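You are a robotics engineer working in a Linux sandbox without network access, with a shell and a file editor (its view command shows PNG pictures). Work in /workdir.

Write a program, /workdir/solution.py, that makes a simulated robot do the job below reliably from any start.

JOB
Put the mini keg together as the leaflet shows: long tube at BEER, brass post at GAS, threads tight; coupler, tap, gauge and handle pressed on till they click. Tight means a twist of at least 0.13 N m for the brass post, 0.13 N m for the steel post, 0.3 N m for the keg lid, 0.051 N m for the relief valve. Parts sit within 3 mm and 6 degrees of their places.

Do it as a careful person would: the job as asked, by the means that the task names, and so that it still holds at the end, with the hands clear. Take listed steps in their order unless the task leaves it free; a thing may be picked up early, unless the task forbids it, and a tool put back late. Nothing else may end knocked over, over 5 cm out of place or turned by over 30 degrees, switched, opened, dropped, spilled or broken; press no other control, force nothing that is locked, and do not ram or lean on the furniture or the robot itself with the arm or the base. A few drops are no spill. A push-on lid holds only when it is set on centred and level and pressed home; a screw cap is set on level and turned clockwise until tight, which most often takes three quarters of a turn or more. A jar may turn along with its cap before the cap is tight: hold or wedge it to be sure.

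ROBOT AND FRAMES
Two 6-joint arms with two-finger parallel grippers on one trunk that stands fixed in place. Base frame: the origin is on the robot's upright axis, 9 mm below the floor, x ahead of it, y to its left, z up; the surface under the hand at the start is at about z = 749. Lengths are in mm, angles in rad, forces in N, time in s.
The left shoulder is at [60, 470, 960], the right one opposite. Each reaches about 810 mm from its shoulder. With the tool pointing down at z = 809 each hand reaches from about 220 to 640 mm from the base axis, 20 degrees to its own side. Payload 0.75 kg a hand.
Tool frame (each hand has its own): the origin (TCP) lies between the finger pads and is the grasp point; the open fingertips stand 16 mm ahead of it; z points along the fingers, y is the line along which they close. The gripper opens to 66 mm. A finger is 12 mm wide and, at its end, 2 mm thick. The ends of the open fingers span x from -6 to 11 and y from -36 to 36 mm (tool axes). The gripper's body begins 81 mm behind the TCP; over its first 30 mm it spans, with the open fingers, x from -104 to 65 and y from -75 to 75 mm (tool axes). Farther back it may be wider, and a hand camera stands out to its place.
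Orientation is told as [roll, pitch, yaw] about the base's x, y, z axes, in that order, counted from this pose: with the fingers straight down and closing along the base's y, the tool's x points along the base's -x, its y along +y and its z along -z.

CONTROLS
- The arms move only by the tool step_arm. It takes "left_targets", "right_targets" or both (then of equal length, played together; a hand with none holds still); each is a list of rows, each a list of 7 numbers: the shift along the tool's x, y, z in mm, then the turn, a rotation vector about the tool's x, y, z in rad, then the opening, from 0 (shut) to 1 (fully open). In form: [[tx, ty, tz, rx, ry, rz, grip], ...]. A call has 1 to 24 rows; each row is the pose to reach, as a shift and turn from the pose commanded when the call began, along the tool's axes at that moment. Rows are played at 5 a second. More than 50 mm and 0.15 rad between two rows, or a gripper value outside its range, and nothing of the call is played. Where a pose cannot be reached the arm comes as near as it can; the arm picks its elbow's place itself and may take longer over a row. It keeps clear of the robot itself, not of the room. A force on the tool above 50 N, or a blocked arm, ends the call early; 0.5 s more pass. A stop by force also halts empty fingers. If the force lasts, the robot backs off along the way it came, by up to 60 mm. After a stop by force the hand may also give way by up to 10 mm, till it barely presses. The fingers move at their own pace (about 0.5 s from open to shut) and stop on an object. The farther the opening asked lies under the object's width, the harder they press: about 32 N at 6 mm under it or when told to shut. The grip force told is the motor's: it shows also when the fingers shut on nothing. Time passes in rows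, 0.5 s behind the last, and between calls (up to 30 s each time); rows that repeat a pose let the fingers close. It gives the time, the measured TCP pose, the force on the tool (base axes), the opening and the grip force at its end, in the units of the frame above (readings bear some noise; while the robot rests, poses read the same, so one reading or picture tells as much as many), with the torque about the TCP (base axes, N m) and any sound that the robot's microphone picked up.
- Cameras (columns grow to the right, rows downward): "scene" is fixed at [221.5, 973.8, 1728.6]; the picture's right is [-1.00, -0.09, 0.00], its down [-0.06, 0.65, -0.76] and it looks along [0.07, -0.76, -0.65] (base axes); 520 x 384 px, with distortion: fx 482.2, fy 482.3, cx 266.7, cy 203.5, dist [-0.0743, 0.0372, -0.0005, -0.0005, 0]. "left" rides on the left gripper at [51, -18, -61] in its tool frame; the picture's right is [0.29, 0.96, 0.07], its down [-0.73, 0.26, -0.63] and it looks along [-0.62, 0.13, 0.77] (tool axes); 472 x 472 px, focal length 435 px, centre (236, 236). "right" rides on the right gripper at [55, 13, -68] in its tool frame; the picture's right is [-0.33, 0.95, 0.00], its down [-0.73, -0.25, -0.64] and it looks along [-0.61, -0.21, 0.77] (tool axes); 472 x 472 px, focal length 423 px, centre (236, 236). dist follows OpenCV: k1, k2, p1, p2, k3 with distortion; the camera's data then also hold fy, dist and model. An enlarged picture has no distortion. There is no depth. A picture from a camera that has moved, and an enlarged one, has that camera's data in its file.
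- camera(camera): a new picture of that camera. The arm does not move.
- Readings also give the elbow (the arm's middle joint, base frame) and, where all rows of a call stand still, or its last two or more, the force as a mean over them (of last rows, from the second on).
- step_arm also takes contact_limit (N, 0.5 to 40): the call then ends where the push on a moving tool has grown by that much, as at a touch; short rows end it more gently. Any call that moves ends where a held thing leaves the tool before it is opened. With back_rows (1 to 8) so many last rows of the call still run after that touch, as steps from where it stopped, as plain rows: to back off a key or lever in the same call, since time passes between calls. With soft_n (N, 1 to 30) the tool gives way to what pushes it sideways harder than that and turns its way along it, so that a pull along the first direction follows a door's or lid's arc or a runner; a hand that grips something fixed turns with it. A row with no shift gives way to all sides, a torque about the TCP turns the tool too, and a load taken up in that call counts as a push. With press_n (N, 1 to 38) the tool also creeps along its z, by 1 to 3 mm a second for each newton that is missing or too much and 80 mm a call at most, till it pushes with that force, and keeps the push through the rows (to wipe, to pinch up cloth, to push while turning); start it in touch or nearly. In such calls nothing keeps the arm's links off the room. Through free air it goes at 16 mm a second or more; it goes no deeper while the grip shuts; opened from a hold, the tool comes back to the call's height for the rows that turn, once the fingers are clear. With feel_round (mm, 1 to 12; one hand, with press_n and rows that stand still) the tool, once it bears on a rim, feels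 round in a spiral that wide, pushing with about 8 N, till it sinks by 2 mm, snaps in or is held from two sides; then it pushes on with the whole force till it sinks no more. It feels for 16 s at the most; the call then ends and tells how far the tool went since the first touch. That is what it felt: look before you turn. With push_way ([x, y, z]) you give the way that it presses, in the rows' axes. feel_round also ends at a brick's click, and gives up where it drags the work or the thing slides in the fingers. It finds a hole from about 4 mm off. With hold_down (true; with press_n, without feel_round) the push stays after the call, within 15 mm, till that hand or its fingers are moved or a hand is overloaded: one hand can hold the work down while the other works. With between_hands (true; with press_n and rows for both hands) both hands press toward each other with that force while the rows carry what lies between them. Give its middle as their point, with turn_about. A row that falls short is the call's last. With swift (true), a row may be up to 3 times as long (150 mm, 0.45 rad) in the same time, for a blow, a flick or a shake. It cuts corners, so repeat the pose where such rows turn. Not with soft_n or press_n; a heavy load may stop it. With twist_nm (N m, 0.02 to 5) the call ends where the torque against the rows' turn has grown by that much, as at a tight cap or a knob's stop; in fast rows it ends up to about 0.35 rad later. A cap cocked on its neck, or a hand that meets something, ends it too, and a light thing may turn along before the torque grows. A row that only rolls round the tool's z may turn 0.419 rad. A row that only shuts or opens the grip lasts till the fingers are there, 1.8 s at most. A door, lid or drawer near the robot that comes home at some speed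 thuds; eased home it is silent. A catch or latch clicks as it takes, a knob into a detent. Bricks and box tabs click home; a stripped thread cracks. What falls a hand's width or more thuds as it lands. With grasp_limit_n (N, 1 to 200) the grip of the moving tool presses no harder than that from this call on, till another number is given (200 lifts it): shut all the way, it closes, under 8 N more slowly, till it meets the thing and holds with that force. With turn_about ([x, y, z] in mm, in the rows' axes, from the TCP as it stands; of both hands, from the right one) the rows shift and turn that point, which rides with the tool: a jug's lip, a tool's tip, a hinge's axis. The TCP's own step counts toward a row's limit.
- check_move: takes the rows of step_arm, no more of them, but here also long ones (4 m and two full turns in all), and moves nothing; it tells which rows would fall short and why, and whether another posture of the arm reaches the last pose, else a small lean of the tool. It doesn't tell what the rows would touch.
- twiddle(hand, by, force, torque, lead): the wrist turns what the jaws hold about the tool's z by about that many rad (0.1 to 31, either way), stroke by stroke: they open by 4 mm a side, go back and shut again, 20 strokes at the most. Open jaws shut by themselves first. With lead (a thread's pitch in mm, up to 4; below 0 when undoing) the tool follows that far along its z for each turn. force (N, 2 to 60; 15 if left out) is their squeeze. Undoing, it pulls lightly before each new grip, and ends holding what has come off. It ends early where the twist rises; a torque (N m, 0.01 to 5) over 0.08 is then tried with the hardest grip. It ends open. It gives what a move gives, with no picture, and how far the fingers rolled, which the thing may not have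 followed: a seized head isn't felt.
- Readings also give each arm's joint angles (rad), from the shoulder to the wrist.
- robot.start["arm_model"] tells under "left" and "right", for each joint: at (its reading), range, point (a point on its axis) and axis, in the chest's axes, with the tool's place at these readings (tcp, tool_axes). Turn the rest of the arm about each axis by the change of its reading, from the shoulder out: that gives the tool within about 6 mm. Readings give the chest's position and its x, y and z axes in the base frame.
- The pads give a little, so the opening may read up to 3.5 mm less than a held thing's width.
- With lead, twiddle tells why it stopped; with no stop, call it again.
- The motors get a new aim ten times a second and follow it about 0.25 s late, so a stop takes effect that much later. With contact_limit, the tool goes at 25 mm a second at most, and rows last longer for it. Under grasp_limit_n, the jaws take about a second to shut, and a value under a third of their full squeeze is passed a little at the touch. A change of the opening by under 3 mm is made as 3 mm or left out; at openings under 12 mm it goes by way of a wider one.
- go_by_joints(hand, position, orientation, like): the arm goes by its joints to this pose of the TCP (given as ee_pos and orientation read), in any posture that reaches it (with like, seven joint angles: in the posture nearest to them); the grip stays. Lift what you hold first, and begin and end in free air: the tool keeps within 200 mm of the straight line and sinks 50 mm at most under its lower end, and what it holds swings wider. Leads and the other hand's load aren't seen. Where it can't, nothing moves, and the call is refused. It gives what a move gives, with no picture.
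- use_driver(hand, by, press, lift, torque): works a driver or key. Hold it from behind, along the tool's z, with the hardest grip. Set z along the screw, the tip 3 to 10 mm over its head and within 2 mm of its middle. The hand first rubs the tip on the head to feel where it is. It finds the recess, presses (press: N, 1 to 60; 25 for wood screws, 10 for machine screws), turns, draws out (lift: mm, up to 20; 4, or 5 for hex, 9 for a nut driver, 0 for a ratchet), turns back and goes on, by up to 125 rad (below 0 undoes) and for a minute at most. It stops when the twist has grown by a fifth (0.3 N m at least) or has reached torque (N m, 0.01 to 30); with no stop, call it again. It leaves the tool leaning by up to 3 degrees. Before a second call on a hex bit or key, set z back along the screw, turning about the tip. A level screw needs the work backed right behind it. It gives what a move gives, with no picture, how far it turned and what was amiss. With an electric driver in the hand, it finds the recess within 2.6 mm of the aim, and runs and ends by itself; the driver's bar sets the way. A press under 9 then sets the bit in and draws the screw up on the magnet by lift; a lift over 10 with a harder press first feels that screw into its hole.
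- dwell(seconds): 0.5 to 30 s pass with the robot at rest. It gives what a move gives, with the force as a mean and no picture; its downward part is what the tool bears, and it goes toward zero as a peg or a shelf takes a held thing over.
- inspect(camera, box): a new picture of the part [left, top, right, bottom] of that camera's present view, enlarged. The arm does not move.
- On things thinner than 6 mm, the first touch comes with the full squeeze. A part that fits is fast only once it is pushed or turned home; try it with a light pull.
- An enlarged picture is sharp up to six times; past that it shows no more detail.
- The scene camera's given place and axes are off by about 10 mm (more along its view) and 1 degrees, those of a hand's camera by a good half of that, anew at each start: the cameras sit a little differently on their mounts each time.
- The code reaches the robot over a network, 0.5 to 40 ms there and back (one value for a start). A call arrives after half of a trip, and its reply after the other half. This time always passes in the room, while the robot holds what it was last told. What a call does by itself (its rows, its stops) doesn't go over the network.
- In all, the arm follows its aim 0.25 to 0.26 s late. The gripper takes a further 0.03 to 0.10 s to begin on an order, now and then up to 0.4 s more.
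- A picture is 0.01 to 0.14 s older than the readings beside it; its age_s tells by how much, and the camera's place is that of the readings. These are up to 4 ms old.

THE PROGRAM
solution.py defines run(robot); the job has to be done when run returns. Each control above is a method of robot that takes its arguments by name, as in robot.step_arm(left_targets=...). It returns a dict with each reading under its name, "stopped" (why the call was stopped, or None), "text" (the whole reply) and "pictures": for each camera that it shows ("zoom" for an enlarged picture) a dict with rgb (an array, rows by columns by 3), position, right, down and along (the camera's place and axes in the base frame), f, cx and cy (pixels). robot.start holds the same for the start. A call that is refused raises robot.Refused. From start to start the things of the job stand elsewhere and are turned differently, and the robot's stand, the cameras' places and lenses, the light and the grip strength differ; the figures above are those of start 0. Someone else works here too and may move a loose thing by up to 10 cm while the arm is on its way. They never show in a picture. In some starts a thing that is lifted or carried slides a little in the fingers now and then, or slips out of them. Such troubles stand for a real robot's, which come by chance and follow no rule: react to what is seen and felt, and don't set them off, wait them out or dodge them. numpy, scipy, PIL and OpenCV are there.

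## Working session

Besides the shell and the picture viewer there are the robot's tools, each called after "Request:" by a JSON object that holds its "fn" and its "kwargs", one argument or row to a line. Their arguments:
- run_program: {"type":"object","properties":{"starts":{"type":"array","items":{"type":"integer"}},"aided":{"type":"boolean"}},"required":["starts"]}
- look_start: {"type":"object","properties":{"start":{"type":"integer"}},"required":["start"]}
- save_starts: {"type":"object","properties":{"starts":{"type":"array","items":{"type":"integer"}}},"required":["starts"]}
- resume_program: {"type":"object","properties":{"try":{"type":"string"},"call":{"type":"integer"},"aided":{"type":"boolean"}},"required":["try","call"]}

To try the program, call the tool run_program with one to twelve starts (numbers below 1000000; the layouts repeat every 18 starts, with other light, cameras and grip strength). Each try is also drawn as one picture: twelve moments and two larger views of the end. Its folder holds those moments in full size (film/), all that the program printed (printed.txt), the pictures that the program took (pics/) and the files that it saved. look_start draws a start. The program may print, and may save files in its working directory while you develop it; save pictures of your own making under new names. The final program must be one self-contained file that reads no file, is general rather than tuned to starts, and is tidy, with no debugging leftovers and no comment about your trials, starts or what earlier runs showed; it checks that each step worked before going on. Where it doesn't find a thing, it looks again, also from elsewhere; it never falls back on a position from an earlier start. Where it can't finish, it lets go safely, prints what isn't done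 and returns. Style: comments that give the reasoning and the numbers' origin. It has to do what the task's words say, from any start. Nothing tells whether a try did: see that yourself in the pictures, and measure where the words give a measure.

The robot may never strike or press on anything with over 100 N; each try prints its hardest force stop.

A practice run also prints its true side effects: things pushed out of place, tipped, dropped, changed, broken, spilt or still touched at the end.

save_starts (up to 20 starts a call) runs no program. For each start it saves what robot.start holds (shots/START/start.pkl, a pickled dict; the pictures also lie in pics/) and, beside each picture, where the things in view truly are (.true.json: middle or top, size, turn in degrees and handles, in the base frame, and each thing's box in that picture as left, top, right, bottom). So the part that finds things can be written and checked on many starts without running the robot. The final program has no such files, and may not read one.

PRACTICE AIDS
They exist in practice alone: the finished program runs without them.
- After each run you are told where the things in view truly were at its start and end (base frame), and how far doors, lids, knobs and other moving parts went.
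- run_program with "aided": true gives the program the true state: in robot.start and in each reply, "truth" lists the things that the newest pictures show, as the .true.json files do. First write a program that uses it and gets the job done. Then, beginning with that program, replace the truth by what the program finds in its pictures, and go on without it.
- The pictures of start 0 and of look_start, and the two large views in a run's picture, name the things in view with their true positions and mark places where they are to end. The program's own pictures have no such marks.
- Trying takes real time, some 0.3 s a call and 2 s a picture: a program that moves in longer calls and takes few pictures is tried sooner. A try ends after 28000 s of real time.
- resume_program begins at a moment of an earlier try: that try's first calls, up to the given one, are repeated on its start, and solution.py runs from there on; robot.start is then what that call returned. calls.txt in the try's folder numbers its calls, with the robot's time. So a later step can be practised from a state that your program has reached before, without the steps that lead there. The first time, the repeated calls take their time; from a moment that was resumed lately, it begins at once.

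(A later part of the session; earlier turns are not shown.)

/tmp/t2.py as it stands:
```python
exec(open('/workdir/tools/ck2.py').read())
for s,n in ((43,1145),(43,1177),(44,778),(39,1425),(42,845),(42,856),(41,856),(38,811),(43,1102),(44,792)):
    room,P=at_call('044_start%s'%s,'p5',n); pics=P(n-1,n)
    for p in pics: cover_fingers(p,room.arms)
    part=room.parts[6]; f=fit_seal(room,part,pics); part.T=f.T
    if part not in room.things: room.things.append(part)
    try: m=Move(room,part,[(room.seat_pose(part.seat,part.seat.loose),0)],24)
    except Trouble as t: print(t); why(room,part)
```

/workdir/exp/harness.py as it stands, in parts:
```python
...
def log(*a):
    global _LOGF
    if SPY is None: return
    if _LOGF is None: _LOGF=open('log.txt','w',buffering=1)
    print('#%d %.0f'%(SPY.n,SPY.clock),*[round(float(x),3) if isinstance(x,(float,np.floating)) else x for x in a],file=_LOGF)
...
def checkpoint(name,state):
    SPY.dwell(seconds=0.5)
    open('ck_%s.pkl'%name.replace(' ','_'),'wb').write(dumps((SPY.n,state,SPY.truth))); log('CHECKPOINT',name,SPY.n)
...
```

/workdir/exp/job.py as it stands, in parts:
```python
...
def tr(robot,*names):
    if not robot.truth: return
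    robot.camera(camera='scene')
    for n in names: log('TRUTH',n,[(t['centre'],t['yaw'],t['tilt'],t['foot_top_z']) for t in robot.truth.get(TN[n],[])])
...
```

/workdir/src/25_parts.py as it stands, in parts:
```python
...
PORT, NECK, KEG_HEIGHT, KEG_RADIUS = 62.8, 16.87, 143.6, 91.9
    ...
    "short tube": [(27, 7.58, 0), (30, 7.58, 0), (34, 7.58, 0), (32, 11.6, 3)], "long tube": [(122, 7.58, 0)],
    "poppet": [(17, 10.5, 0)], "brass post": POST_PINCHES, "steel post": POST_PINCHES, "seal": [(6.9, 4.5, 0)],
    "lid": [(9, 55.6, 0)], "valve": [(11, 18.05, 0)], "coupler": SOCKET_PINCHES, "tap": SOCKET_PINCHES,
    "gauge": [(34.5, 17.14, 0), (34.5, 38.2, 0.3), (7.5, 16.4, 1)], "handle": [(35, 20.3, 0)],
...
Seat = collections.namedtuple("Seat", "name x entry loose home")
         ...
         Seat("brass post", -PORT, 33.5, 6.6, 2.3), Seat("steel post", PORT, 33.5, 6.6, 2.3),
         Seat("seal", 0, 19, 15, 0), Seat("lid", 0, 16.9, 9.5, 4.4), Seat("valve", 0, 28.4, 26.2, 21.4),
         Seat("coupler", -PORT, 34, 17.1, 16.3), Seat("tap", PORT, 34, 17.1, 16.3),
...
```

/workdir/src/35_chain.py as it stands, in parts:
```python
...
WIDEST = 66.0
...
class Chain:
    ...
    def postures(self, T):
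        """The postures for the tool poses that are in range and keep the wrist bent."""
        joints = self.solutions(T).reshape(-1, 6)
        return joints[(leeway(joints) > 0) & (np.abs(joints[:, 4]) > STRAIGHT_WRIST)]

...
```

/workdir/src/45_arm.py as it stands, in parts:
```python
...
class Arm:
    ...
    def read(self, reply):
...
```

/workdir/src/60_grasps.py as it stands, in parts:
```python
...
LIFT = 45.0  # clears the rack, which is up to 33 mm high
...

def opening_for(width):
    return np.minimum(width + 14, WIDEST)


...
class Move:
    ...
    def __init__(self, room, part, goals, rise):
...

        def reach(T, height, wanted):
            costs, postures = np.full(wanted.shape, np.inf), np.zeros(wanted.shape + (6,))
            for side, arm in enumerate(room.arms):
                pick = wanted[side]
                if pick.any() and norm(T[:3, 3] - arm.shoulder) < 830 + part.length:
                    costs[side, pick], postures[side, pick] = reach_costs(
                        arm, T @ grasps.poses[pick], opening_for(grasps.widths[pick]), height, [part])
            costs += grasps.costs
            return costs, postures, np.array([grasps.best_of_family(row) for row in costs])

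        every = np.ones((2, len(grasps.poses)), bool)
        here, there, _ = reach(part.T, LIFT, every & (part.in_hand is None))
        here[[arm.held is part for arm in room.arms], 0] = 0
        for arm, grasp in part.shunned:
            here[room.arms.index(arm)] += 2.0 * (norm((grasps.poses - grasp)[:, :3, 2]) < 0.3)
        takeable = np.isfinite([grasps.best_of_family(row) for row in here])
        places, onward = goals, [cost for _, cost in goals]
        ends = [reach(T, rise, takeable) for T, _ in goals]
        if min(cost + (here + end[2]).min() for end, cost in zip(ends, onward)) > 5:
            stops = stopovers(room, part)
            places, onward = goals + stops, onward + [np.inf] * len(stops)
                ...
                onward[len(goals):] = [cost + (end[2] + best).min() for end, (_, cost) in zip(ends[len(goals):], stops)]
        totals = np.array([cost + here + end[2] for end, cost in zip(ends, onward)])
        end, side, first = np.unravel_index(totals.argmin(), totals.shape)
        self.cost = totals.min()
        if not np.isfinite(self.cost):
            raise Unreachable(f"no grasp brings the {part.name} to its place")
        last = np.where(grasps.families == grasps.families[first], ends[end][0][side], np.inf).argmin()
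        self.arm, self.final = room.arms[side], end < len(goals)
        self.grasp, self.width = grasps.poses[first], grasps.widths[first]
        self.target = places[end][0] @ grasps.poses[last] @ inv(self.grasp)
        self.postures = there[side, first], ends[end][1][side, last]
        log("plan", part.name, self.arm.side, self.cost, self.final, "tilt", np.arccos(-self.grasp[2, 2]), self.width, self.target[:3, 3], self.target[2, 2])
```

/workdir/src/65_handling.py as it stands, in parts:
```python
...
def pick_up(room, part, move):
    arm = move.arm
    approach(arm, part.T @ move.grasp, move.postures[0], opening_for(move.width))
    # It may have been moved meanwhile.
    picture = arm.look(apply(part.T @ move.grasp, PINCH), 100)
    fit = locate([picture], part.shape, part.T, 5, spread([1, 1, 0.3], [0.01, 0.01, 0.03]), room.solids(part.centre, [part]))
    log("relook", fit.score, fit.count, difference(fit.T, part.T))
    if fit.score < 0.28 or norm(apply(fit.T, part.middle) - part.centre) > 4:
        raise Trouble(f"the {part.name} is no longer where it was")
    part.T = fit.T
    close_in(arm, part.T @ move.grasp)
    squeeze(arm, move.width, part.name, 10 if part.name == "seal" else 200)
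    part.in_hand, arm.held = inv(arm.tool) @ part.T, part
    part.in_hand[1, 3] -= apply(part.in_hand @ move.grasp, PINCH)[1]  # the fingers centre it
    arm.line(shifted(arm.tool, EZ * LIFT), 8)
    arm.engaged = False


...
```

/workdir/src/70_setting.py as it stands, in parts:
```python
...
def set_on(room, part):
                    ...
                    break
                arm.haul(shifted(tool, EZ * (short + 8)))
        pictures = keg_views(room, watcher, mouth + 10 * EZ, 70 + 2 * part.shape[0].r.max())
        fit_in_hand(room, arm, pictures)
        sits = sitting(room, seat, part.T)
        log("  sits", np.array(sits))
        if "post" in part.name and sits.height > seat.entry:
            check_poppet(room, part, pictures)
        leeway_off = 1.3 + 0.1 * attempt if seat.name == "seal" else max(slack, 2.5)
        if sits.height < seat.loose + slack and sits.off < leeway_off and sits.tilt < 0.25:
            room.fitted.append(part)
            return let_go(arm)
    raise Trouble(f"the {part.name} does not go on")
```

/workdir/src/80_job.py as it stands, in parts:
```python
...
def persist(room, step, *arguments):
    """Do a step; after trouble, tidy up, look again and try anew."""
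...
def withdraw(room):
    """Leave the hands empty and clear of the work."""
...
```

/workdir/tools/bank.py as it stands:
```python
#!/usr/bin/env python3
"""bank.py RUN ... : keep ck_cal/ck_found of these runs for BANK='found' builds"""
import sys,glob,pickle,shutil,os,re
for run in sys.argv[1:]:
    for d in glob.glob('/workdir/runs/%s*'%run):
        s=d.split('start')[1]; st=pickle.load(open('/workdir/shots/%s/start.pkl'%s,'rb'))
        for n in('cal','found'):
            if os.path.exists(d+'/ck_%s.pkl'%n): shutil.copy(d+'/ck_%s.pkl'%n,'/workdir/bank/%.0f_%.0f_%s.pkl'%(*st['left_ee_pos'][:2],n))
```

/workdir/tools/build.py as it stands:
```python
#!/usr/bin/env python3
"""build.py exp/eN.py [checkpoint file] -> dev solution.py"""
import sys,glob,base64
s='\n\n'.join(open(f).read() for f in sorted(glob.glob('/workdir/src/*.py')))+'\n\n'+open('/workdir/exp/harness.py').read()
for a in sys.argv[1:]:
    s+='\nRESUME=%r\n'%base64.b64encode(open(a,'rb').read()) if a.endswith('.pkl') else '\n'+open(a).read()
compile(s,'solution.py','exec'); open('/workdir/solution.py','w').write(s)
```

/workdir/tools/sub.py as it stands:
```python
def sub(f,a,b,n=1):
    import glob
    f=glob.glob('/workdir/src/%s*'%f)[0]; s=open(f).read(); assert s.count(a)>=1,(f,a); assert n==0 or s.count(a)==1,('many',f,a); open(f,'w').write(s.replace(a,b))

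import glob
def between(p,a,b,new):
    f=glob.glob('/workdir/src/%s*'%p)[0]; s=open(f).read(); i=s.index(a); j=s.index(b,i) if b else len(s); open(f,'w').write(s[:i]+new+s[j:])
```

```bash
cd /workdir && cat > /tmp/e.py <<'EOF'
exec(open('tools/sub.py').read())
sub('25','"seal": [(6.9, 4.5, 0)],\n    "lid"','\n    "seal": [(6.9, 4.5, 0), (7.6, 4.5, 2)], "lid"')
sub('25','POST_PINCHES, \n','POST_PINCHES,\n')
sub('25','Seat("seal", 0, 19, 15, 0)','Seat("seal", 0, 19.5, 17.5, 0)')
sub('60','''def opening_for(width):
    return np.minimum(width + 14, WIDEST)''','''def opening_for(width, play=14):
    return np.minimum(width + play, WIDEST)''')
sub('60','def reach(T, height, wanted):','def reach(T, height, wanted, play=14):')
sub('60','opening_for(grasps.widths[pick])','opening_for(grasps.widths[pick], play)')
sub('60','''        here, there, _ = reach(part.T, LIFT, every & (part.in_hand is None))
''','''        for play in (14, 7):  # where the room is tight, the fingers open less
            here, there, _ = reach(part.T, LIFT, every & (part.in_hand is None), play)
            if np.isfinite(here).any():
                break
''')
sub('60','''        self.grasp, self.width = grasps.poses[first], grasps.widths[first]
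''','''        self.grasp, self.width, self.opening = grasps.poses[first], grasps.widths[first], opening_for(grasps.widths[first], play)
''')
sub('65','move.postures[0], opening_for(move.width))','move.postures[0], move.opening)')
sub('70','''        leeway_off = 1.3 + 0.1 * attempt if seat.name == "seal" else max(slack, 2.5)
        if sits.height < seat.loose + slack and sits.off < leeway_off and sits.tilt < 0.25:
''','''        highest, widest = (NECK, 1.3 + 0.1 * attempt) if seat.name == "seal" else (seat.loose + slack, max(slack, 2.5))
        if sits.height < highest and sits.off < widest and sits.tilt < 0.25:
''')
EOF
python3 /tmp/e.py; python3 /tmp/t2.py | cut -c1-150; python3 tools/bank.py 044; ls bank | wc -l
cat > /tmp/o_seal.py <<'EOF'
TRIES=5; BANK='found'
def main(robot,room):
    part=room.parts[6]; room.parts.insert(0,room.parts.pop(6))
    try:
        persist(room,place_keg); checkpoint('keg',room)
        log('=====',part.name); persist(room,fit_up_to,part); tr(robot,part.name,'keg'); print('DONE')
    except Trouble as t: print('GAVE UP',t)
    withdraw(room)
EOF
python3 tools/build.py exp/job.py /tmp/o_seal.py
```

```text
  on seat seal 0.74 220.4 0.91 [ 8.53  10.818  0.469 -2.581]
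plan seal left 1.88 True tilt 0.0 5.05 [316.481  44.253 915.178] 1.0
  on seat seal 0.72 238.03 0.87 [ 5.286  9.864  0.399 -2.8  ]
plan seal left 2.47 True tilt 0.0 5.05 [316.26   44.29  915.178] 1.0
  on seat seal 0.57 395.28 0.85 [12.065 11.464  0.491 -2.965]
plan seal right 1.97 True tilt 0.0 4.59 [290.143 -85.437 896.321] 1.0
  on seat seal 0.53 227.44 0.87 [10.    10.624  0.469  2.615]
plan seal right 2.36 True tilt 0.0 5.06 [353.294  10.191 928.799] 1.0
  on seat seal 0.7 206.13 0.9 [2.794 9.577 0.334 1.043]
plan seal right 6.09 True tilt 0.0 4.84 [289.997 -84.229 915.535] 1.0
  on seat seal 0.61 324.13 0.86 [3.529 9.608 0.329 1.04 ]
plan seal right 6.12 True tilt 0.0 4.84 [290.695 -85.571 915.535] 1.0
  on seat seal 0.63 301.47 0.81 [ 4.56   9.647  0.374 -3.03 ]
plan seal left 2.13 True tilt 0.0 4.94 [317.522 140.044 914.   ] 1.0
  on seat seal 0.62 205.32 0.82 [ 3.033  9.072  0.269 -2.021]
no grasp brings the seal to its place
left 1302 [0.0, 10.0, 20.0, 30.0, 40.0, 50.0, 60.0, 70.0, 80.0, 90.0, 100.0, 110.0]
    0.9 0.0 [-26.   0.   8.] {'keg': -0.5}
    0.9 0.0 [-26.   0.   8.] {'keg': -0.5}
    0.9 0.0 [-26.  -0.   8.] {'keg': -0.5}
  free 0
right 1462 [0.0, 10.0, 20.0, 30.0, 40.0, 50.0, 60.0, 70.0, 80.0, 90.0, 100.0, 110.0, 120.0, 130.0, 140.0]
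    0.8 0.0 [-26.   0.   8.] {'keg': -0.5}
    0.8 0.0 [-26.   0.   8.] {'keg': -0.5}
    0.8 0.0 [-26.   0.   8.] {'keg': -0.5}
  free 0
  on seat seal 0.65 218.96 0.87 [ 9.243 12.088  0.503 -2.664]
plan seal left 1.83 True tilt 0.0 5.05 [316.515  44.096 915.178] 1.0
  on seat seal 0.59 255.21 0.86 [11.721 11.632  0.497 -2.97 ]
plan seal right 1.95 True tilt 0.0 4.59 [290.417 -85.719 896.321] 1.0
44
```

Request:
{"fn": "run_program", "kwargs": {
  "starts": [37,38,39,40,41,42,43,44,45,46,47,48],
  "aided": true
}}

```text
start 37: the program ran to its end; ended at 493 s after 393 calls; force stops 0; side effects: none; picture: runs/045_start37/film.png
truly, at the start (base frame, mm): mini keg middle [402.0, -98.0, 826.0], turned -84.0 degrees; long dip tube middle [574.0, 113.0, 821.0], turned 50.0 degrees; lid seal middle [477.0, -346.0, 761.0], turned -91.0 degrees; brass post middle [378.0, 120.0, 751.0], turned 166.0 degrees; gas coupler middle [391.0, -595.0, 753.0], turned -70.0 degrees; steel post middle [285.0, 48.0, 751.0], turned -103.0 degrees; beer tap middle [265.0, -340.0, 750.0], turned 39.0 degrees; keg lid middle [420.0, 279.0, 753.0], turned 59.0 degrees; relief valve middle [406.0, 55.0, 750.0], turned 114.0 degrees; pressure gauge middle [549.0, -478.0, 749.0], turned -138.0 degrees; tap handle middle [265.0, -436.0, 750.0], turned 125.0 degrees; drying board middle [476.0, -418.0, 750.0], turned -91.0 degrees; mini keg leaflet middle [725.0, -459.0, 878.0], turned -84.0 degrees
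truly, at the end (base frame, mm): mini keg middle [320.0, -119.0, 826.0], turned -158.0 degrees; long dip tube middle [574.0, 113.0, 821.0], turned 50.0 degrees; lid seal middle [320.0, -120.0, 897.0], turned -41.0 degrees; brass post middle [378.0, 120.0, 751.0], turned 166.0 degrees; gas coupler middle [391.0, -595.0, 753.0], turned -70.0 degrees; steel post middle [285.0, 48.0, 751.0], turned -103.0 degrees; beer tap middle [265.0, -340.0, 750.0], turned 39.0 degrees; keg lid middle [420.0, 279.0, 753.0], turned 59.0 degrees; relief valve middle [406.0, 55.0, 750.0], turned 114.0 degrees; pressure gauge middle [549.0, -478.0, 749.0], turned -138.0 degrees; tap handle middle [265.0, -436.0, 750.0], turned 125.0 degrees; drying board middle [476.0, -418.0, 750.0], turned -91.0 degrees
DONE
calls 393 clock 493.3 cpu 171 wall 718

start 38: the program ran to its end; ended at 246 s after 170 calls; force stops 0; side effects: none; picture: runs/045_start38/film.png
truly, at the start (base frame, mm): mini keg middle [411.0, -19.0, 812.0], turned -140.0 degrees; short gas tube middle [456.0, 328.0, 758.0], turned -140.0 degrees; poppet middle [445.0, 277.0, 768.0], turned 98.0 degrees; long dip tube middle [467.0, 380.0, 807.0], turned 155.0 degrees; poppet middle [434.0, 225.0, 768.0], turned 94.0 degrees; lid seal middle [506.0, -168.0, 751.0], turned -94.0 degrees; brass post middle [352.0, 130.0, 742.0], turned -147.0 degrees; gas coupler middle [253.0, -196.0, 744.0], turned 154.0 degrees; steel post middle [297.0, 156.0, 742.0], turned -178.0 degrees; beer tap middle [297.0, -329.0, 742.0], turned -23.0 degrees; keg lid middle [208.0, 207.0, 744.0], turned 167.0 degrees; relief valve middle [521.0, -306.0, 750.0], turned -67.0 degrees; pressure gauge middle [270.0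, 281.0, 740.0], turned -55.0 degrees; tap handle middle [490.0, -417.0, 741.0], turned -20.0 degrees; tube rack middle [450.0, 300.0, 746.0], turned -102.0 degrees; drying board middle [501.0, -235.0, 741.0], turned -94.0 degrees
truly, at the end (base frame, mm): mini keg middle [297.0, -20.0, 812.0], turned -106.0 degrees; short gas tube middle [456.0, 328.0, 758.0], turned -140.0 degrees; poppet middle [445.0, 277.0, 768.0], turned 98.0 degrees; long dip tube middle [467.0, 380.0, 807.0], turned 155.0 degrees; poppet middle [434.0, 225.0, 768.0], turned 94.0 degrees; lid seal middle [297.0, -21.0, 878.0], turned -51.0 degrees; brass post middle [352.0, 130.0, 742.0], turned -147.0 degrees; gas coupler middle [253.0, -196.0, 744.0], turned 154.0 degrees; steel post middle [297.0, 156.0, 742.0], turned -178.0 degrees; beer tap middle [297.0, -329.0, 742.0], turned -23.0 degrees; keg lid middle [208.0, 207.0, 744.0], turned 167.0 degrees; relief valve middle [519.0, -306.0, 750.0], turned -155.0 degrees; pressure gauge middle [270.0, 281.0, 740.0], turned -55.0 degrees; tap handle middle [490.0, -417.0, 741.0], turned -20.0 degrees; tube rack middle [450.0, 300.0, 746.0], turned -102.0 degrees; drying board middle [501.0, -235.0, 741.0], turned -94.0 degrees
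DONE
calls 170 clock 245.8 cpu 109 wall 385

start 39: the program ran to its end; ended at 234 s after 161 calls; force stops 0; side effects: none; picture: runs/045_start39/film.png
truly, at the start (base frame, mm): mini keg middle [530.0, 7.0, 839.0], turned 52.0 degrees; short gas tube middle [607.0, 233.0, 774.0], turned -171.0 degrees; poppet middle [523.0, 223.0, 789.0], turned -32.0 degrees; long dip tube middle [530.0, 340.0, 833.0], turned 154.0 degrees; poppet middle [520.0, 164.0, 789.0], turned -31.0 degrees; lid seal middle [497.0, -219.0, 771.0], turned -77.0 degrees; gas coupler middle [646.0, -374.0, 762.0], turned -92.0 degrees; steel post middle [344.0, 253.0, 760.0], turned -81.0 degrees; beer tap middle [322.0, -139.0, 760.0], turned -30.0 degrees; keg lid middle [539.0, 455.0, 762.0], turned 109.0 degrees; relief valve middle [394.0, 242.0, 759.0], turned -60.0 degrees; pressure gauge middle [384.0, -234.0, 758.0], turned -19.0 degrees; tap handle middle [449.0, -376.0, 760.0], turned -121.0 degrees; tube rack middle [525.0, 250.0, 765.0], turned -93.0 degrees; drying board middle [514.0, -292.0, 759.0], turned -77.0 degrees
truly, at the end (base frame, mm): mini keg middle [344.0, 11.0, 839.0], turned 66.0 degrees; short gas tube middle [607.0, 233.0, 774.0], turned -171.0 degrees; poppet middle [523.0, 223.0, 789.0], turned -32.0 degrees; long dip tube middle [530.0, 340.0, 833.0], turned 154.0 degrees; poppet middle [520.0, 164.0, 789.0], turned -31.0 degrees; lid seal middle [345.0, 11.0, 912.0], turned -41.0 degrees; brass post middle [345.0, -329.0, 766.0], turned 75.0 degrees; gas coupler middle [646.0, -374.0, 762.0], turned -92.0 degrees; steel post middle [344.0, 253.0, 760.0], turned -81.0 degrees; beer tap middle [405.0, -494.0, 760.0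], turned -74.0 degrees; keg lid middle [539.0, 455.0, 762.0], turned 109.0 degrees; relief valve middle [394.0, 242.0, 759.0], turned -60.0 degrees; pressure gauge middle [384.0, -234.0, 758.0], turned -19.0 degrees; tap handle middle [449.0, -376.0, 760.0], turned -121.0 degrees; drying board middle [514.0, -292.0, 759.0], turned -77.0 degrees; tube rack middle [525.0, 250.0, 765.0], turned -93.0 degrees
DONE
calls 161 clock 234.2 cpu 24 wall 204

start 40: the program ran to its end; ended at 119 s after 123 calls; force stops 0; side effects: none; picture: runs/045_start40/film.png
truly, at the start (base frame, mm): mini keg middle [507.0, 41.0, 814.0], turned -4.0 degrees; short gas tube middle [546.0, 306.0, 754.0], turned -67.0 degrees; poppet middle [493.0, 278.0, 768.0], turned -135.0 degrees; long dip tube middle [463.0, 382.0, 809.0], turned -6.0 degrees; poppet middle [508.0, 226.0, 768.0], turned 69.0 degrees; lid seal middle [486.0, -159.0, 751.0], turned -88.0 degrees; brass post middle [400.0, 331.0, 742.0], turned 146.0 degrees; gas coupler middle [459.0, -402.0, 744.0], turned -2.0 degrees; steel post middle [326.0, 141.0, 742.0], turned -68.0 degrees; beer tap middle [581.0, -227.0, 741.0], turned 83.0 degrees; keg lid middle [289.0, 404.0, 744.0], turned 165.0 degrees; relief valve middle [437.0, 480.0, 741.0], turned 175.0 degrees; pressure gauge middle [565.0, -409.0, 740.0], turned -141.0 degrees; tap handle middle [414.0, -266.0, 741.0], turned -58.0 degrees; tube rack middle [486.0, 302.0, 746.0], turned -74.0 degrees; drying board middle [489.0, -228.0, 741.0], turned -88.0 degrees
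truly, at the end (base frame, mm): mini keg middle [291.0, -58.0, 814.0], turned -3.0 degrees; short gas tube middle [546.0, 306.0, 754.0], turned -67.0 degrees; poppet middle [493.0, 278.0, 768.0], turned -135.0 degrees; long dip tube middle [463.0, 382.0, 809.0], turned -6.0 degrees; poppet middle [508.0, 226.0, 768.0], turned 69.0 degrees; lid seal middle [291.0, -58.0, 881.0], turned -48.0 degrees; brass post middle [400.0, 331.0, 742.0], turned 146.0 degrees; gas coupler middle [459.0, -402.0, 744.0], turned -2.0 degrees; steel post middle [326.0, 141.0, 742.0], turned -68.0 degrees; beer tap middle [581.0, -227.0, 741.0], turned 83.0 degrees; keg lid middle [289.0, 404.0, 744.0], turned 165.0 degrees; relief valve middle [437.0, 480.0, 741.0], turned 175.0 degrees; pressure gauge middle [565.0, -409.0, 740.0], turned -141.0 degrees; tube rack middle [486.0, 302.0, 746.0], turned -74.0 degrees; drying board middle [489.0, -228.0, 741.0], turned -88.0 degrees
DONE
calls 123 clock 119.2 cpu 20 wall 144

start 41: the program crashed; ended at 0 s after 0 calls; force stops 0; side effects: none; picture: runs/045_start41/film.png
truly, at the start (base frame, mm): mini keg middle [361.0, 86.0, 821.0], turned -104.0 degrees; short gas tube middle [419.0, 380.0, 760.0], turned 72.0 degrees; poppet middle [632.0, 246.0, 774.0], turned -106.0 degrees; long dip tube middle [671.0, 349.0, 816.0], turned 53.0 degrees; poppet middle [613.0, 194.0, 774.0], turned -50.0 degrees; lid seal middle [454.0, -143.0, 757.0], turned -99.0 degrees; brass post middle [501.0, 263.0, 748.0], turned -123.0 degrees; gas coupler middle [260.0, -73.0, 750.0], turned -128.0 degrees; steel post middle [486.0, 326.0, 748.0], turned 36.0 degrees; beer tap middle [380.0, -378.0, 747.0], turned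 -22.0 degrees; keg lid middle [325.0, 464.0, 749.0], turned 162.0 degrees; relief valve middle [369.0, 430.0, 746.0], turned -125.0 degrees; pressure gauge middle [358.0, -133.0, 746.0], turned 49.0 degrees; tap handle middle [536.0, -213.0, 747.0], turned 33.0 degrees; drying board middle [444.0, -213.0, 747.0], turned -99.0 degrees; mini keg leaflet middle [689.0, -271.0, 870.0], turned -93.0 degrees
truly, at the end (base frame, mm): mini keg middle [361.0, 86.0, 821.0], turned -104.0 degrees; short gas tube middle [419.0, 380.0, 760.0], turned 72.0 degrees; poppet middle [632.0, 246.0, 774.0], turned -106.0 degrees; long dip tube middle [671.0, 349.0, 816.0], turned 53.0 degrees; poppet middle [613.0, 194.0, 774.0], turned -50.0 degrees; lid seal middle [454.0, -143.0, 757.0], turned -99.0 degrees; brass post middle [501.0, 263.0, 748.0], turned -123.0 degrees; gas coupler middle [260.0, -73.0, 750.0], turned -128.0 degrees; steel post middle [486.0, 326.0, 748.0], turned 36.0 degrees; beer tap middle [380.0, -378.0, 747.0], turned -22.0 degrees; keg lid middle [325.0, 464.0, 749.0], turned 162.0 degrees; relief valve middle [369.0, 430.0, 746.0], turned -125.0 degrees; pressure gauge middle [358.0, -133.0, 746.0], turned 49.0 degrees; tap handle middle [536.0, -213.0, 747.0], turned 33.0 degrees; drying board middle [444.0, -213.0, 747.0], turned -99.0 degrees; mini keg leaflet middle [689.0, -271.0, 870.0], turned -93.0 degrees
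Traceback (most recent call last):
  File "solution.py", line 2669, in run
    _,state,tr=loads(open('/workdir/bank/%s_%s.pkl'%(key,BANK),'rb').read()); SPY.truth={**tr,**SPY.truth}
                     ~~~~^^^^^^^^^^^^^^^^^^^^^^^^^^^^^^^^^^^^^^^^^^^
FileNotFoundError: [Errno 2] No such file or directory: '/workdir/bank/313_167_found.pkl'

start 42: the program ran to its end; ended at 140 s after 124 calls; force stops 0; side effects: none; picture: runs/045_start42/film.png
truly, at the start (base frame, mm): mini keg middle [397.0, -79.0, 828.0], turned -3.0 degrees; short gas tube middle [527.0, 195.0, 766.0], turned 8.0 degrees; poppet middle [565.0, 129.0, 781.0], turned 128.0 degrees; long dip tube middle [571.0, 241.0, 823.0], turned -124.0 degrees; poppet middle [562.0, 73.0, 781.0], turned -177.0 degrees; lid seal middle [537.0, -373.0, 763.0], turned -93.0 degrees; brass post middle [310.0, 89.0, 753.0], turned 19.0 degrees; gas coupler middle [416.0, -289.0, 755.0], turned -106.0 degrees; steel post middle [635.0, -108.0, 753.0], turned 69.0 degrees; beer tap middle [315.0, -262.0, 753.0], turned 151.0 degrees; keg lid middle [345.0, 282.0, 755.0], turned 112.0 degrees; relief valve middle [354.0, 178.0, 752.0], turned 122.0 degrees; pressure gauge middle [526.0, -263.0, 751.0], turned -111.0 degrees; tap handle middle [399.0, -416.0, 753.0], turned 176.0 degrees; tube rack middle [566.0, 154.0, 758.0], turned -93.0 degrees
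truly, at the end (base frame, mm): mini keg middle [290.0, -79.0, 828.0], turned -3.0 degrees; short gas tube middle [527.0, 195.0, 766.0], turned 8.0 degrees; poppet middle [565.0, 129.0, 781.0], turned 128.0 degrees; long dip tube middle [571.0, 241.0, 823.0], turned -124.0 degrees; poppet middle [562.0, 73.0, 781.0], turned -177.0 degrees; lid seal middle [290.0, -80.0, 898.0], turned -26.0 degrees; brass post middle [310.0, 89.0, 753.0], turned 19.0 degrees; gas coupler middle [416.0, -289.0, 755.0], turned -106.0 degrees; steel post middle [635.0, -108.0, 753.0], turned 69.0 degrees; beer tap middle [315.0, -262.0, 753.0], turned 151.0 degrees; keg lid middle [345.0, 282.0, 755.0], turned 112.0 degrees; relief valve middle [354.0, 178.0, 752.0], turned 122.0 degrees; pressure gauge middle [526.0, -263.0, 751.0], turned -111.0 degrees; tap handle middle [399.0, -416.0, 753.0], turned 176.0 degrees; drying board middle [533.0, -444.0, 752.0], turned -93.0 degrees
DONE
calls 124 clock 140.4 cpu 32 wall 189

start 43: the program ran to its end; ended at 1149 s after 706 calls; force stops 0; side effects: keg seal was dropped, not set down; picture: runs/045_start43/film.png
truly, at the start (base frame, mm): mini keg middle [319.0, 37.0, 825.0], turned -175.0 degrees; short gas tube middle [326.0, 323.0, 760.0], turned 88.0 degrees; poppet middle [557.0, 260.0, 775.0], turned 30.0 degrees; long dip tube middle [535.0, 376.0, 819.0], turned -54.0 degrees; poppet middle [568.0, 203.0, 775.0], turned -33.0 degrees; lid seal middle [486.0, -172.0, 757.0], turned -75.0 degrees; brass post middle [372.0, 235.0, 753.0], turned -105.0 degrees; gas coupler middle [567.0, 59.0, 749.0], turned 173.0 degrees; steel post middle [432.0, 257.0, 747.0], turned -74.0 degrees; beer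 tap middle [317.0, -358.0, 746.0], turned 78.0 degrees; keg lid middle [316.0, 408.0, 748.0], turned -104.0 degrees; relief valve middle [324.0, 239.0, 745.0], turned -104.0 degrees; pressure gauge middle [415.0, -196.0, 745.0], turned -71.0 degrees; tap handle middle [411.0, -134.0, 746.0], turned 151.0 degrees; drying board middle [505.0, -244.0, 746.0], turned -75.0 degrees; tube rack middle [552.0, 287.0, 751.0], turned -79.0 degrees
truly, at the end (base frame, mm): mini keg middle [319.0, 37.0, 825.0], turned -175.0 degrees; short gas tube middle [326.0, 323.0, 760.0], turned 88.0 degrees; poppet middle [557.0, 260.0, 775.0], turned 30.0 degrees; long dip tube middle [535.0, 376.0, 819.0], turned -54.0 degrees; poppet middle [568.0, 203.0, 775.0], turned -33.0 degrees; lid seal middle [408.0, -73.0, 746.0], turned 134.0 degrees; brass post middle [372.0, 235.0, 753.0], turned -105.0 degrees; gas coupler middle [567.0, 59.0, 749.0], turned 173.0 degrees; steel post middle [432.0, 257.0, 747.0], turned -74.0 degrees; beer tap middle [317.0, -358.0, 746.0], turned 78.0 degrees; keg lid middle [316.0, 408.0, 748.0], turned -104.0 degrees; relief valve middle [324.0, 239.0, 745.0], turned -104.0 degrees; pressure gauge middle [415.0, -196.0, 745.0], turned -71.0 degrees; tap handle middle [411.0, -134.0, 746.0], turned 151.0 degrees; tube rack middle [552.0, 287.0, 751.0], turned -79.0 degrees; drying board middle [505.0, -244.0, 746.0], turned -75.0 degrees
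GAVE UP the seal is not found
calls 706 clock 1149.1 cpu 130 wall 925

start 44: the program ran to its end; ended at 493 s after 542 calls; force stops 0; side effects: none; picture: runs/045_start44/film.png
truly, at the start (base frame, mm): mini keg middle [425.0, -139.0, 815.0], turned 12.0 degrees; short gas tube middle [660.0, 63.0, 756.0], turned -74.0 degrees; long dip tube middle [562.0, 210.0, 810.0], turned -108.0 degrees; lid seal middle [411.0, -343.0, 753.0], turned -105.0 degrees; brass post middle [297.0, -19.0, 744.0], turned 100.0 degrees; gas coupler middle [489.0, -358.0, 746.0], turned -112.0 degrees; steel post middle [389.0, 76.0, 744.0], turned -150.0 degrees; beer tap middle [462.0, -498.0, 743.0], turned -24.0 degrees; keg lid middle [410.0, 276.0, 745.0], turned -97.0 degrees; relief valve middle [292.0, 93.0, 743.0], turned 34.0 degrees; pressure gauge middle [246.0, -586.0, 742.0], turned 53.0 degrees; tap handle middle [409.0, -556.0, 743.0], turned -43.0 degrees; drying board middle [393.0, -408.0, 743.0], turned -105.0 degrees; mini keg leaflet middle [654.0, -538.0, 874.0], turned -100.0 degrees; tube rack middle [499.0, 157.0, 748.0], turned -140.0 degrees
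truly, at the end (base frame, mm): mini keg middle [283.0, -86.0, 815.0], turned 11.0 degrees; short gas tube middle [660.0, 63.0, 756.0], turned -74.0 degrees; long dip tube middle [562.0, 210.0, 810.0], turned -108.0 degrees; poppet middle [439.0, 107.0, 770.0], turned -113.0 degrees; lid seal middle [283.0, -86.0, 881.0], turned 33.0 degrees; brass post middle [346.0, 170.0, 744.0], turned 0.0 degrees; gas coupler middle [489.0, -358.0, 746.0], turned -112.0 degrees; steel post middle [389.0, 76.0, 744.0], turned -150.0 degrees; beer tap middle [462.0, -498.0, 743.0], turned -24.0 degrees; relief valve middle [292.0, 93.0, 743.0], turned 34.0 degrees; pressure gauge middle [246.0, -586.0, 742.0], turned 53.0 degrees; tap handle middle [409.0, -556.0, 743.0], turned -43.0 degrees; drying board middle [393.0, -408.0, 743.0], turned -105.0 degrees; mini keg leaflet middle [654.0, -538.0, 874.0], turned -100.0 degrees
DONE
calls 542 clock 492.5 cpu 138 wall 705

start 45: the program ran to its end; ended at 1015 s after 638 calls; force stops 0; side effects: keg seal was dropped, not set down; picture: runs/045_start45/film.png
truly, at the start (base frame, mm): mini keg middle [515.0, -3.0, 830.0], turned -101.0 degrees; short gas tube middle [732.0, 255.0, 769.0], turned 118.0 degrees; poppet middle [516.0, 197.0, 783.0], turned -76.0 degrees; long dip tube middle [538.0, 305.0, 825.0], turned -126.0 degrees; poppet middle [505.0, 144.0, 783.0], turned 30.0 degrees; lid seal middle [522.0, -235.0, 766.0], turned -75.0 degrees; brass post middle [427.0, 120.0, 757.0], turned -178.0 degrees; gas coupler middle [359.0, 112.0, 759.0], turned -18.0 degrees; steel post middle [379.0, 181.0, 757.0], turned -120.0 degrees; beer tap middle [385.0, -250.0, 756.0], turned 19.0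 degrees; keg lid middle [411.0, 425.0, 759.0], turned 110.0 degrees; relief valve middle [294.0, 35.0, 756.0], turned -143.0 degrees; pressure gauge middle [290.0, -73.0, 755.0], turned -125.0 degrees; tap handle middle [368.0, -328.0, 756.0], turned -101.0 degrees; tube rack middle [521.0, 222.0, 761.0], turned -102.0 degrees
truly, at the end (base frame, mm): mini keg middle [331.0, -9.0, 830.0], turned -100.0 degrees; short gas tube middle [732.0, 255.0, 769.0], turned 118.0 degrees; poppet middle [516.0, 197.0, 783.0], turned -76.0 degrees; long dip tube middle [538.0, 305.0, 825.0], turned -126.0 degrees; poppet middle [505.0, 144.0, 783.0], turned 30.0 degrees; lid seal middle [404.0, -203.0, 753.0], turned 7.0 degrees; brass post middle [427.0, 120.0, 757.0], turned -178.0 degrees; gas coupler middle [409.0, 295.0, 759.0], turned -12.0 degrees; steel post middle [379.0, 181.0, 757.0], turned -120.0 degrees; beer tap middle [385.0, -250.0, 756.0], turned 19.0 degrees; keg lid middle [411.0, 425.0, 759.0], turned 110.0 degrees; relief valve middle [553.0, 444.0, 755.0], turned -151.0 degrees; pressure gauge middle [469.0, -531.0, 755.0], turned -150.0 degrees; tap handle middle [368.0, -328.0, 756.0], turned -101.0 degrees; drying board middle [541.0, -303.0, 756.0], turned -75.0 degrees; tube rack middle [521.0, 222.0, 761.0], turned -102.0 degrees
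GAVE UP the seal is not found
calls 638 clock 1015.1 cpu 80 wall 727

start 46: the program ran to its end; ended at 1045 s after 600 calls; force stops 0; side effects: none; picture: runs/045_start46/film.png
truly, at the start (base frame, mm): mini keg middle [551.0, 38.0, 819.0], turned -84.0 degrees; short gas tube middle [654.0, 258.0, 756.0], turned 96.0 degrees; long dip tube middle [434.0, 428.0, 814.0], turned 130.0 degrees; poppet middle [495.0, 268.0, 771.0], turned 150.0 degrees; lid seal middle [561.0, -157.0, 753.0], turned -79.0 degrees; brass post middle [294.0, 98.0, 744.0], turned 99.0 degrees; gas coupler middle [340.0, -302.0, 745.0], turned 147.0 degrees; steel post middle [409.0, 164.0, 744.0], turned 109.0 degrees; beer tap middle [492.0, -303.0, 743.0], turned -74.0 degrees; keg lid middle [331.0, 321.0, 745.0], turned 20.0 degrees; relief valve middle [355.0, 242.0, 742.0], turned 115.0 degrees; pressure gauge middle [355.0, -193.0, 741.0], turned 164.0 degrees; tap handle middle [398.0, -85.0, 743.0], turned -59.0 degrees; tube rack middle [465.0, 345.0, 748.0], turned -69.0 degrees; drying board middle [576.0, -229.0, 742.0], turned -79.0 degrees
truly, at the end (base frame, mm): mini keg middle [324.0, 10.0, 819.0], turned -83.0 degrees; short gas tube middle [654.0, 258.0, 756.0], turned 96.0 degrees; long dip tube middle [434.0, 428.0, 814.0], turned 130.0 degrees; poppet middle [495.0, 268.0, 771.0], turned 150.0 degrees; lid seal middle [569.0, -453.0, 735.0], turned 68.0 degrees; gas coupler middle [340.0, -302.0, 745.0], turned 147.0 degrees; steel post middle [409.0, 164.0, 744.0], turned 109.0 degrees; beer tap middle [492.0, -303.0, 743.0], turned -74.0 degrees; keg lid middle [331.0, 321.0, 745.0], turned 20.0 degrees; relief valve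 middle [355.0, 242.0, 742.0], turned 115.0 degrees; pressure gauge middle [355.0, -193.0, 741.0], turned 164.0 degrees; tap handle middle [424.0, -426.0, 743.0], turned 21.0 degrees; tube rack middle [465.0, 345.0, 748.0], turned -69.0 degrees
GAVE UP the seal does not go on
calls 600 clock 1044.8 cpu 556 wall 1537

start 47: the program ran to its end; ended at 333 s after 238 calls; force stops 0; side effects: keg seal was dropped, not set down; picture: runs/045_start47/film.png
truly, at the start (base frame, mm): mini keg middle [480.0, -27.0, 813.0], turned -145.0 degrees; short gas tube middle [420.0, 235.0, 754.0], turned -51.0 degrees; long dip tube middle [674.0, 333.0, 808.0], turned -27.0 degrees; lid seal middle [569.0, -192.0, 751.0], turned -93.0 degrees; brass post middle [424.0, 183.0, 742.0], turned 9.0 degrees; gas coupler middle [433.0, -195.0, 743.0], turned -6.0 degrees; steel post middle [530.0, 343.0, 747.0], turned 139.0 degrees; beer tap middle [330.0, -250.0, 741.0], turned -31.0 degrees; keg lid middle [545.0, 205.0, 743.0], turned -72.0 degrees; relief valve middle [520.0, 453.0, 740.0], turned 55.0 degrees; pressure gauge middle [484.0, -280.0, 740.0], turned -101.0 degrees; tap handle middle [381.0, -338.0, 741.0], turned -144.0 degrees; drying board middle [565.0, -260.0, 741.0], turned -93.0 degrees
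truly, at the end (base frame, mm): mini keg middle [377.0, -28.0, 813.0], turned -90.0 degrees; short gas tube middle [420.0, 235.0, 754.0], turned -51.0 degrees; long dip tube middle [674.0, 333.0, 808.0], turned -27.0 degrees; lid seal middle [347.0, -74.0, 881.0], turned -103.0 degrees; brass post middle [424.0, 183.0, 742.0], turned 9.0 degrees; gas coupler middle [433.0, -195.0, 743.0], turned -6.0 degrees; steel post middle [530.0, 343.0, 747.0], turned 139.0 degrees; beer tap middle [330.0, -250.0, 741.0], turned -31.0 degrees; keg lid middle [545.0, 205.0, 743.0], turned -72.0 degrees; relief valve middle [520.0, 453.0, 740.0], turned 55.0 degrees; pressure gauge middle [484.0, -280.0, 740.0], turned -101.0 degrees; tap handle middle [381.0, -338.0, 741.0], turned -144.0 degrees
GAVE UP the left arm was stopped: stopped in row 20 (left hand): the held thing left the tool; the commanded pose is now the measured one
calls 238 clock 333.5 cpu 65 wall 392

start 48: the program ran to its end; ended at 92 s after 73 calls; force stops 0; side effects: none; picture: runs/045_start48/film.png
truly, at the start (base frame, mm): mini keg middle [384.0, -101.0, 819.0], turned 55.0 degrees; short gas tube middle [558.0, 210.0, 759.0], turned -65.0 degrees; poppet middle [461.0, 186.0, 773.0], turned 15.0 degrees; long dip tube middle [443.0, 293.0, 814.0], turned -152.0 degrees; poppet middle [470.0, 132.0, 773.0], turned -146.0 degrees; lid seal middle [501.0, -262.0, 756.0], turned -89.0 degrees; brass post middle [440.0, 415.0, 747.0], turned -178.0 degrees; gas coupler middle [614.0, 5.0, 749.0], turned 2.0 degrees; steel post middle [303.0, 91.0, 747.0], turned -178.0 degrees; beer tap middle [419.0, -464.0, 746.0], turned -27.0 degrees; keg lid middle [316.0, 194.0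, 749.0], turned -114.0 degrees; relief valve middle [357.0, 100.0, 746.0], turned 27.0 degrees; pressure gauge middle [577.0, -267.0, 745.0], turned 41.0 degrees; tap handle middle [409.0, -383.0, 746.0], turned 23.0 degrees; tube rack middle [457.0, 210.0, 751.0], turned -80.0 degrees; drying board middle [502.0, -332.0, 746.0], turned -89.0 degrees
truly, at the end (base frame, mm): mini keg middle [296.0, -96.0, 819.0], turned 24.0 degrees; short gas tube middle [558.0, 210.0, 759.0], turned -65.0 degrees; poppet middle [461.0, 186.0, 773.0], turned 15.0 degrees; long dip tube middle [443.0, 293.0, 814.0], turned -152.0 degrees; poppet middle [470.0, 132.0, 773.0], turned -146.0 degrees; lid seal middle [297.0, -97.0, 887.0], turned -140.0 degrees; brass post middle [440.0, 415.0, 747.0], turned -178.0 degrees; gas coupler middle [614.0, 5.0, 749.0], turned 2.0 degrees; steel post middle [303.0, 91.0, 747.0], turned -178.0 degrees; beer tap middle [419.0, -464.0, 746.0], turned -27.0 degrees; keg lid middle [316.0, 194.0, 749.0], turned -114.0 degrees; relief valve middle [357.0, 100.0, 746.0], turned 27.0 degrees; pressure gauge middle [577.0, -267.0, 745.0], turned 41.0 degrees; tap handle middle [409.0, -383.0, 746.0], turned 23.0 degrees; drying board middle [502.0, -332.0, 746.0], turned -89.0 degrees; tube rack middle [457.0, 210.0, 751.0], turned -80.0 degrees
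DONE
calls 73 clock 91.8 cpu 11 wall 92
```

```bash
cd /workdir && for s in 37 38 39 40 42 43 44 45 46 47 48; do echo "== $s"; sed -n '/=====/,$p' runs/045_start$s/log.txt | grep -E "on seat|sits|tips|TROUBLE|squeeze|plan|>>" | cut -c1-125 | head -${N:-14}; done
```

```text
== 37
#27 35 plan seal right 1.941 True tilt 0.0 4.866 [ 311.135 -122.68   914.119] 1.0
#34 46 squeeze seal 4.2 4.866 [-0.083 -0.228  0.02 ]
#41 57   sits [ 4.558 28.891  0.302  2.139]
#48 81   sits [ 0.236 36.881  0.09   2.164]
#56 86   sits [ 0.077 22.973  0.039  2.139]
#58 89   tips -1.826 [-2.1 -2.7  0.9]
#62 89   sits [ 1.171 13.274  0.032  2.066]
#71 100   on seat seal 0.743 220.471 0.872 [4.973 9.564 0.406 0.671]
#87 124   on seat seal 0.69 206.279 0.896 [5.276 9.369 0.411 0.898]
#87 124 TROUBLE the seal hangs on the neck's rim 
#90 132 plan seal right 6.393 True tilt 0.0 4.866 [ 312.132 -122.315  914.119] 1.0
#101 146 squeeze seal 3.8 4.866 [-0.003 -0.099  0.   ]
#108 155   sits [ 5.661 31.032  0.194  2.293]
#115 175   sits [ 5.401 37.334  0.014  2.384]
== 38
#28 33 plan seal right 2.29 True tilt 0.0 4.528 [298.803 -19.797 893.795] 1.0
#35 42 squeeze seal 3.7 4.528 [0.099 0.099 0.001]
#42 51   sits [ 2.821 34.663  0.091  2.612]
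#56 72   sits [ 1.055 22.006  0.035  2.602]
#62 84   sits [ 0.584 22.417  0.005  2.623]
#64 98   tips -0.625 [0.4 1.8 2.9]
#68 98   sits [ 0.413 18.522  0.029  2.626]
#73 101   sits [ 1.837 31.73   0.008  2.622]
#79 115   sits [ 0.26  21.369  0.018  2.617]
#81 128   tips -1.41 [-0.8 -0.2 11.1]
#85 128   sits [ 1.091 18.137  0.048  2.625]
#90 132   sits [ 0.723 30.864  0.023  2.628]
#98 148   sits [ 2.256 15.857  0.241  2.569]
#103 155   sits [ 7.493 35.062  0.178  2.561]
== 39
#94 149 plan seal right 2.266 True tilt 0.0 5.063 [347.722  14.215 928.799] 1.0
#101 158 squeeze seal 5.1 5.063 [0.199 0.303 0.001]
#108 168   sits [ 2.653 28.376  0.241 -0.545]
#115 178   sits [ 0.551 35.811  0.003 -0.523]
#121 181   sits [ 0.277 22.433  0.003 -0.521]
#123 184   tips -0.314 [-0.7  0.7  2.2]
#127 184   sits [ 0.516 16.156  0.006 -0.525]
#136 195   on seat seal 0.517 340.758 0.754 [3.92  8.933 0.336 1.455]
#158 224   on seat seal 0.682 155.983 0.857 [ 0.574 -0.555  0.009 -0.   ]
== 40
#36 43 plan seal right 2.188 True tilt 0.0 4.645 [289.534 -59.15  897.993] 1.0
#43 53 squeeze seal 4.8 4.645 [ 0.402 -0.003 -0.006]
#50 62   sits [ 4.598 32.255  0.226  0.755]
#57 73   sits [ 1.051 38.531  0.006  0.785]
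#67 79   sits [ 0.262 22.115  0.006  0.78 ]
#69 82   tips -0.817 [0.5 0.8 1.8]
#73 82   sits [ 0.372 17.012  0.005  0.786]
#78 84   sits [ 1.806 30.863  0.008  0.784]
#86 89   sits [ 0.355 22.545  0.004  0.788]
#88 92   tips -0.442 [0.6 1.8 2.5]
#92 92   sits [ 0.559 17.24   0.009  0.789]
#97 95   sits [ 1.419 30.541  0.009  0.785]
#105 100   sits [ 0.165 22.436  0.006  0.782]
#107 103   tips -1.212 [0.9 1.3 2.5]
== 42
#27 34 plan seal right 2.024 True tilt 0.0 4.836 [291.754 -82.229 915.535] 1.0
#34 43 squeeze seal 3.8 4.836 [2.    0.567 0.074]
#41 54   sits [ 4.187 34.635  0.119  1.302]
#51 70   sits [ 0.526 21.949  0.024  1.308]
#53 72   tips -1.161 [0.  0.4 5.4]
#57 72   sits [ 0.399 17.387  0.052  1.301]
#62 75   sits [ 1.591 28.67   0.014  1.306]
#72 81   sits [ 0.45  21.934  0.012  1.314]
#74 85   tips -0.367 [-0.1 -1.8  7.7]
#78 85   sits [ 0.33  17.593  0.043  1.309]
#83 88   sits [ 3.722 28.753  0.028  1.34 ]
#89 93   sits [ 0.43  21.857  0.008  1.295]
#91 96   tips 0.863 [-0.3  0.9 11.4]
#95 96   sits [ 0.844 16.853  0.01   1.314]
== 43
#6 11 plan seal right 2.507 True tilt 0.0 5.046 [319.954  40.098 915.178] 1.0
#15 23 squeeze seal 4.2 5.046 [ 0.097 -0.099 -0.003]
#22 33   sits [ 2.89  32.07   0.148 -3.109]
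#29 43   sits [ 0.435 36.618  0.012 -3.131]
#39 49   sits [ 0.46  21.8    0.002  3.13 ]
#41 52   tips -0.118 [0.8 1.3 5.8]
#45 52   sits [ 1.984 18.919  0.061 -3.075]
#50 56   sits [ 3.443 29.71   0.072 -3.06 ]
#64 76   sits [ 1.221 22.344  0.005  3.13 ]
#74 82   sits [ 0.533 21.965  0.005  3.134]
#76 85   tips 1.419 [0.4 1.3 6.9]
#80 85   sits [ 0.705 20.074  0.008 -3.129]
#82 88   tips 0.156 [ 1.2  4.6 10.7]
#86 88   sits [ 1.087 19.117  0.034 -3.115]
== 44
#60 82 plan seal right 2.056 True tilt 0.0 4.589 [291.511 -83.794 896.321] 1.0
#67 92 squeeze seal 4.1 4.589 [0. 0. 0.]
#76 106   sits [ 5.835 32.107  0.22   2.588]
#84 121   sits [ 2.291 38.179  0.035  2.62 ]
#94 127   sits [ 0.366 22.192  0.004  2.621]
#96 130   tips -0.496 [0.2 0.8 1.5]
#100 130   sits [ 0.813 17.46   0.009  2.616]
#105 133   sits [ 0.948 31.401  0.009  2.619]
#115 139   sits [ 0.429 22.464  0.003  2.612]
#117 143   tips -0.387 [0.3 0.4 2.8]
#121 143   sits [ 1.565 17.621  0.008  2.623]
#126 146   sits [ 1.28  31.654  0.003  2.621]
#132 149   sits [ 0.393 22.729  0.004  2.618]
#134 152   tips -0.767 [0.7 0.5 2.1]
== 45
#111 162 plan seal right 2.137 True tilt 0.0 4.71 [332.713  -4.876 914.246] 1.0
#120 174 squeeze seal 4.2 4.71 [ 0.704 -0.589  0.312]
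#127 184   sits [ 5.729 33.234  0.15   2.057]
#134 196   sits [ 0.19  37.455  0.003  2.093]
#144 202   sits [ 0.176 21.886  0.006  2.094]
#146 205   tips 0.51 [-0.3  1.2  5.3]
#150 205   sits [ 0.412 17.795  0.002  2.092]
#155 208   sits [ 0.803 29.865  0.002  2.093]
#163 213   sits [ 0.364 22.399  0.005  2.092]
#165 216   tips 0.504 [0.1 0.7 5.9]
#169 216   sits [ 0.375 17.737  0.004  2.087]
#174 219   sits [ 1.049 29.67   0.007  2.087]
#182 224   sits [ 0.222 21.882  0.004  2.086]
#184 227   tips 0.418 [-0.3  0.2  6.8]
== 46
#107 151 plan seal right 2.516 True tilt 0.0 4.9 [318.196  11.764 907.559] 1.0
#114 162 squeeze seal 3.8 4.9 [-0.801 -0.301 -1.598]
#121 171   sits [ 3.986 33.936  0.128  1.83 ]
#128 193   sits [ 1.891 36.028  0.006  1.852]
#134 206   sits [ 1.685 15.446  0.257  1.808]
#139 213   sits [ 6.005 32.819  0.16   1.771]
#146 235   sits [ 0.103 35.794  0.025  1.826]
#158 256   sits [ 2.649 25.181  0.125  1.805]
#165 277   sits [ 0.748 36.181  0.009  1.848]
#173 293   sits [ 0.572 22.123  0.01   1.819]
#175 307   tips -0.007 [-2.6 -4.9  3.2]
#179 307   sits [ 2.272 18.119  0.003  1.827]
#184 320   sits [ 3.032 30.031  0.003  1.834]
#190 335   sits [ 0.546 21.26   0.008  1.822]
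== 47
#27 34 plan seal right 2.372 True tilt 0.0 4.612 [381.051 -32.804 895.366] 1.0
#34 41 squeeze seal 3.6 4.612 [ 0.28   0.211 -0.014]
#41 51   sits [ 9.738 28.335  0.27   2.041]
#48 74   sits [ 2.303 37.191  0.016  2.084]
#54 78   sits [ 0.841 23.276  0.039  2.084]
#56 81   tips -1.331 [-4.5 -6.1  2.3]
#60 81   sits [ 2.802 14.144  0.054  2.078]
#65 84   sits [ 3.941 29.393  0.009  2.088]
#71 88   sits [ 0.418 22.534  0.003  2.097]
#73 92   tips 1.09 [-0.2 -1.4  4.5]
#77 92   sits [ 0.83  15.8    0.004  2.094]
#86 100   on seat seal 0.705 277.3 0.921 [ 4.157 10.296  0.394 -0.75 ]
#103 122   on seat seal 0.735 240.354 0.913 [ 5.028 10.544  0.432 -1.012]
#103 122 TROUBLE the seal hangs on the neck's rim 
== 48
#27 33 plan seal right 2.052 True tilt 0.0 4.676 [294.264 -96.136 903.985] 1.0
#34 44 squeeze seal 4.9 4.676 [ 0.116 -0.202  0.014]
#41 54   sits [ 4.828 30.275  0.223 -1.284]
#49 66   sits [ 1.071 36.919  0.011 -1.303]
#55 70   sits [ 0.339 22.46   0.008 -1.313]
#57 73   tips -0.771 [-0.1  0.4  2. ]
#61 73   sits [ 0.691 16.46   0.009 -1.307]
#70 83   on seat seal 0.653 168.001 0.845 [ 0.482 -0.165  0.013  0.   ]
```

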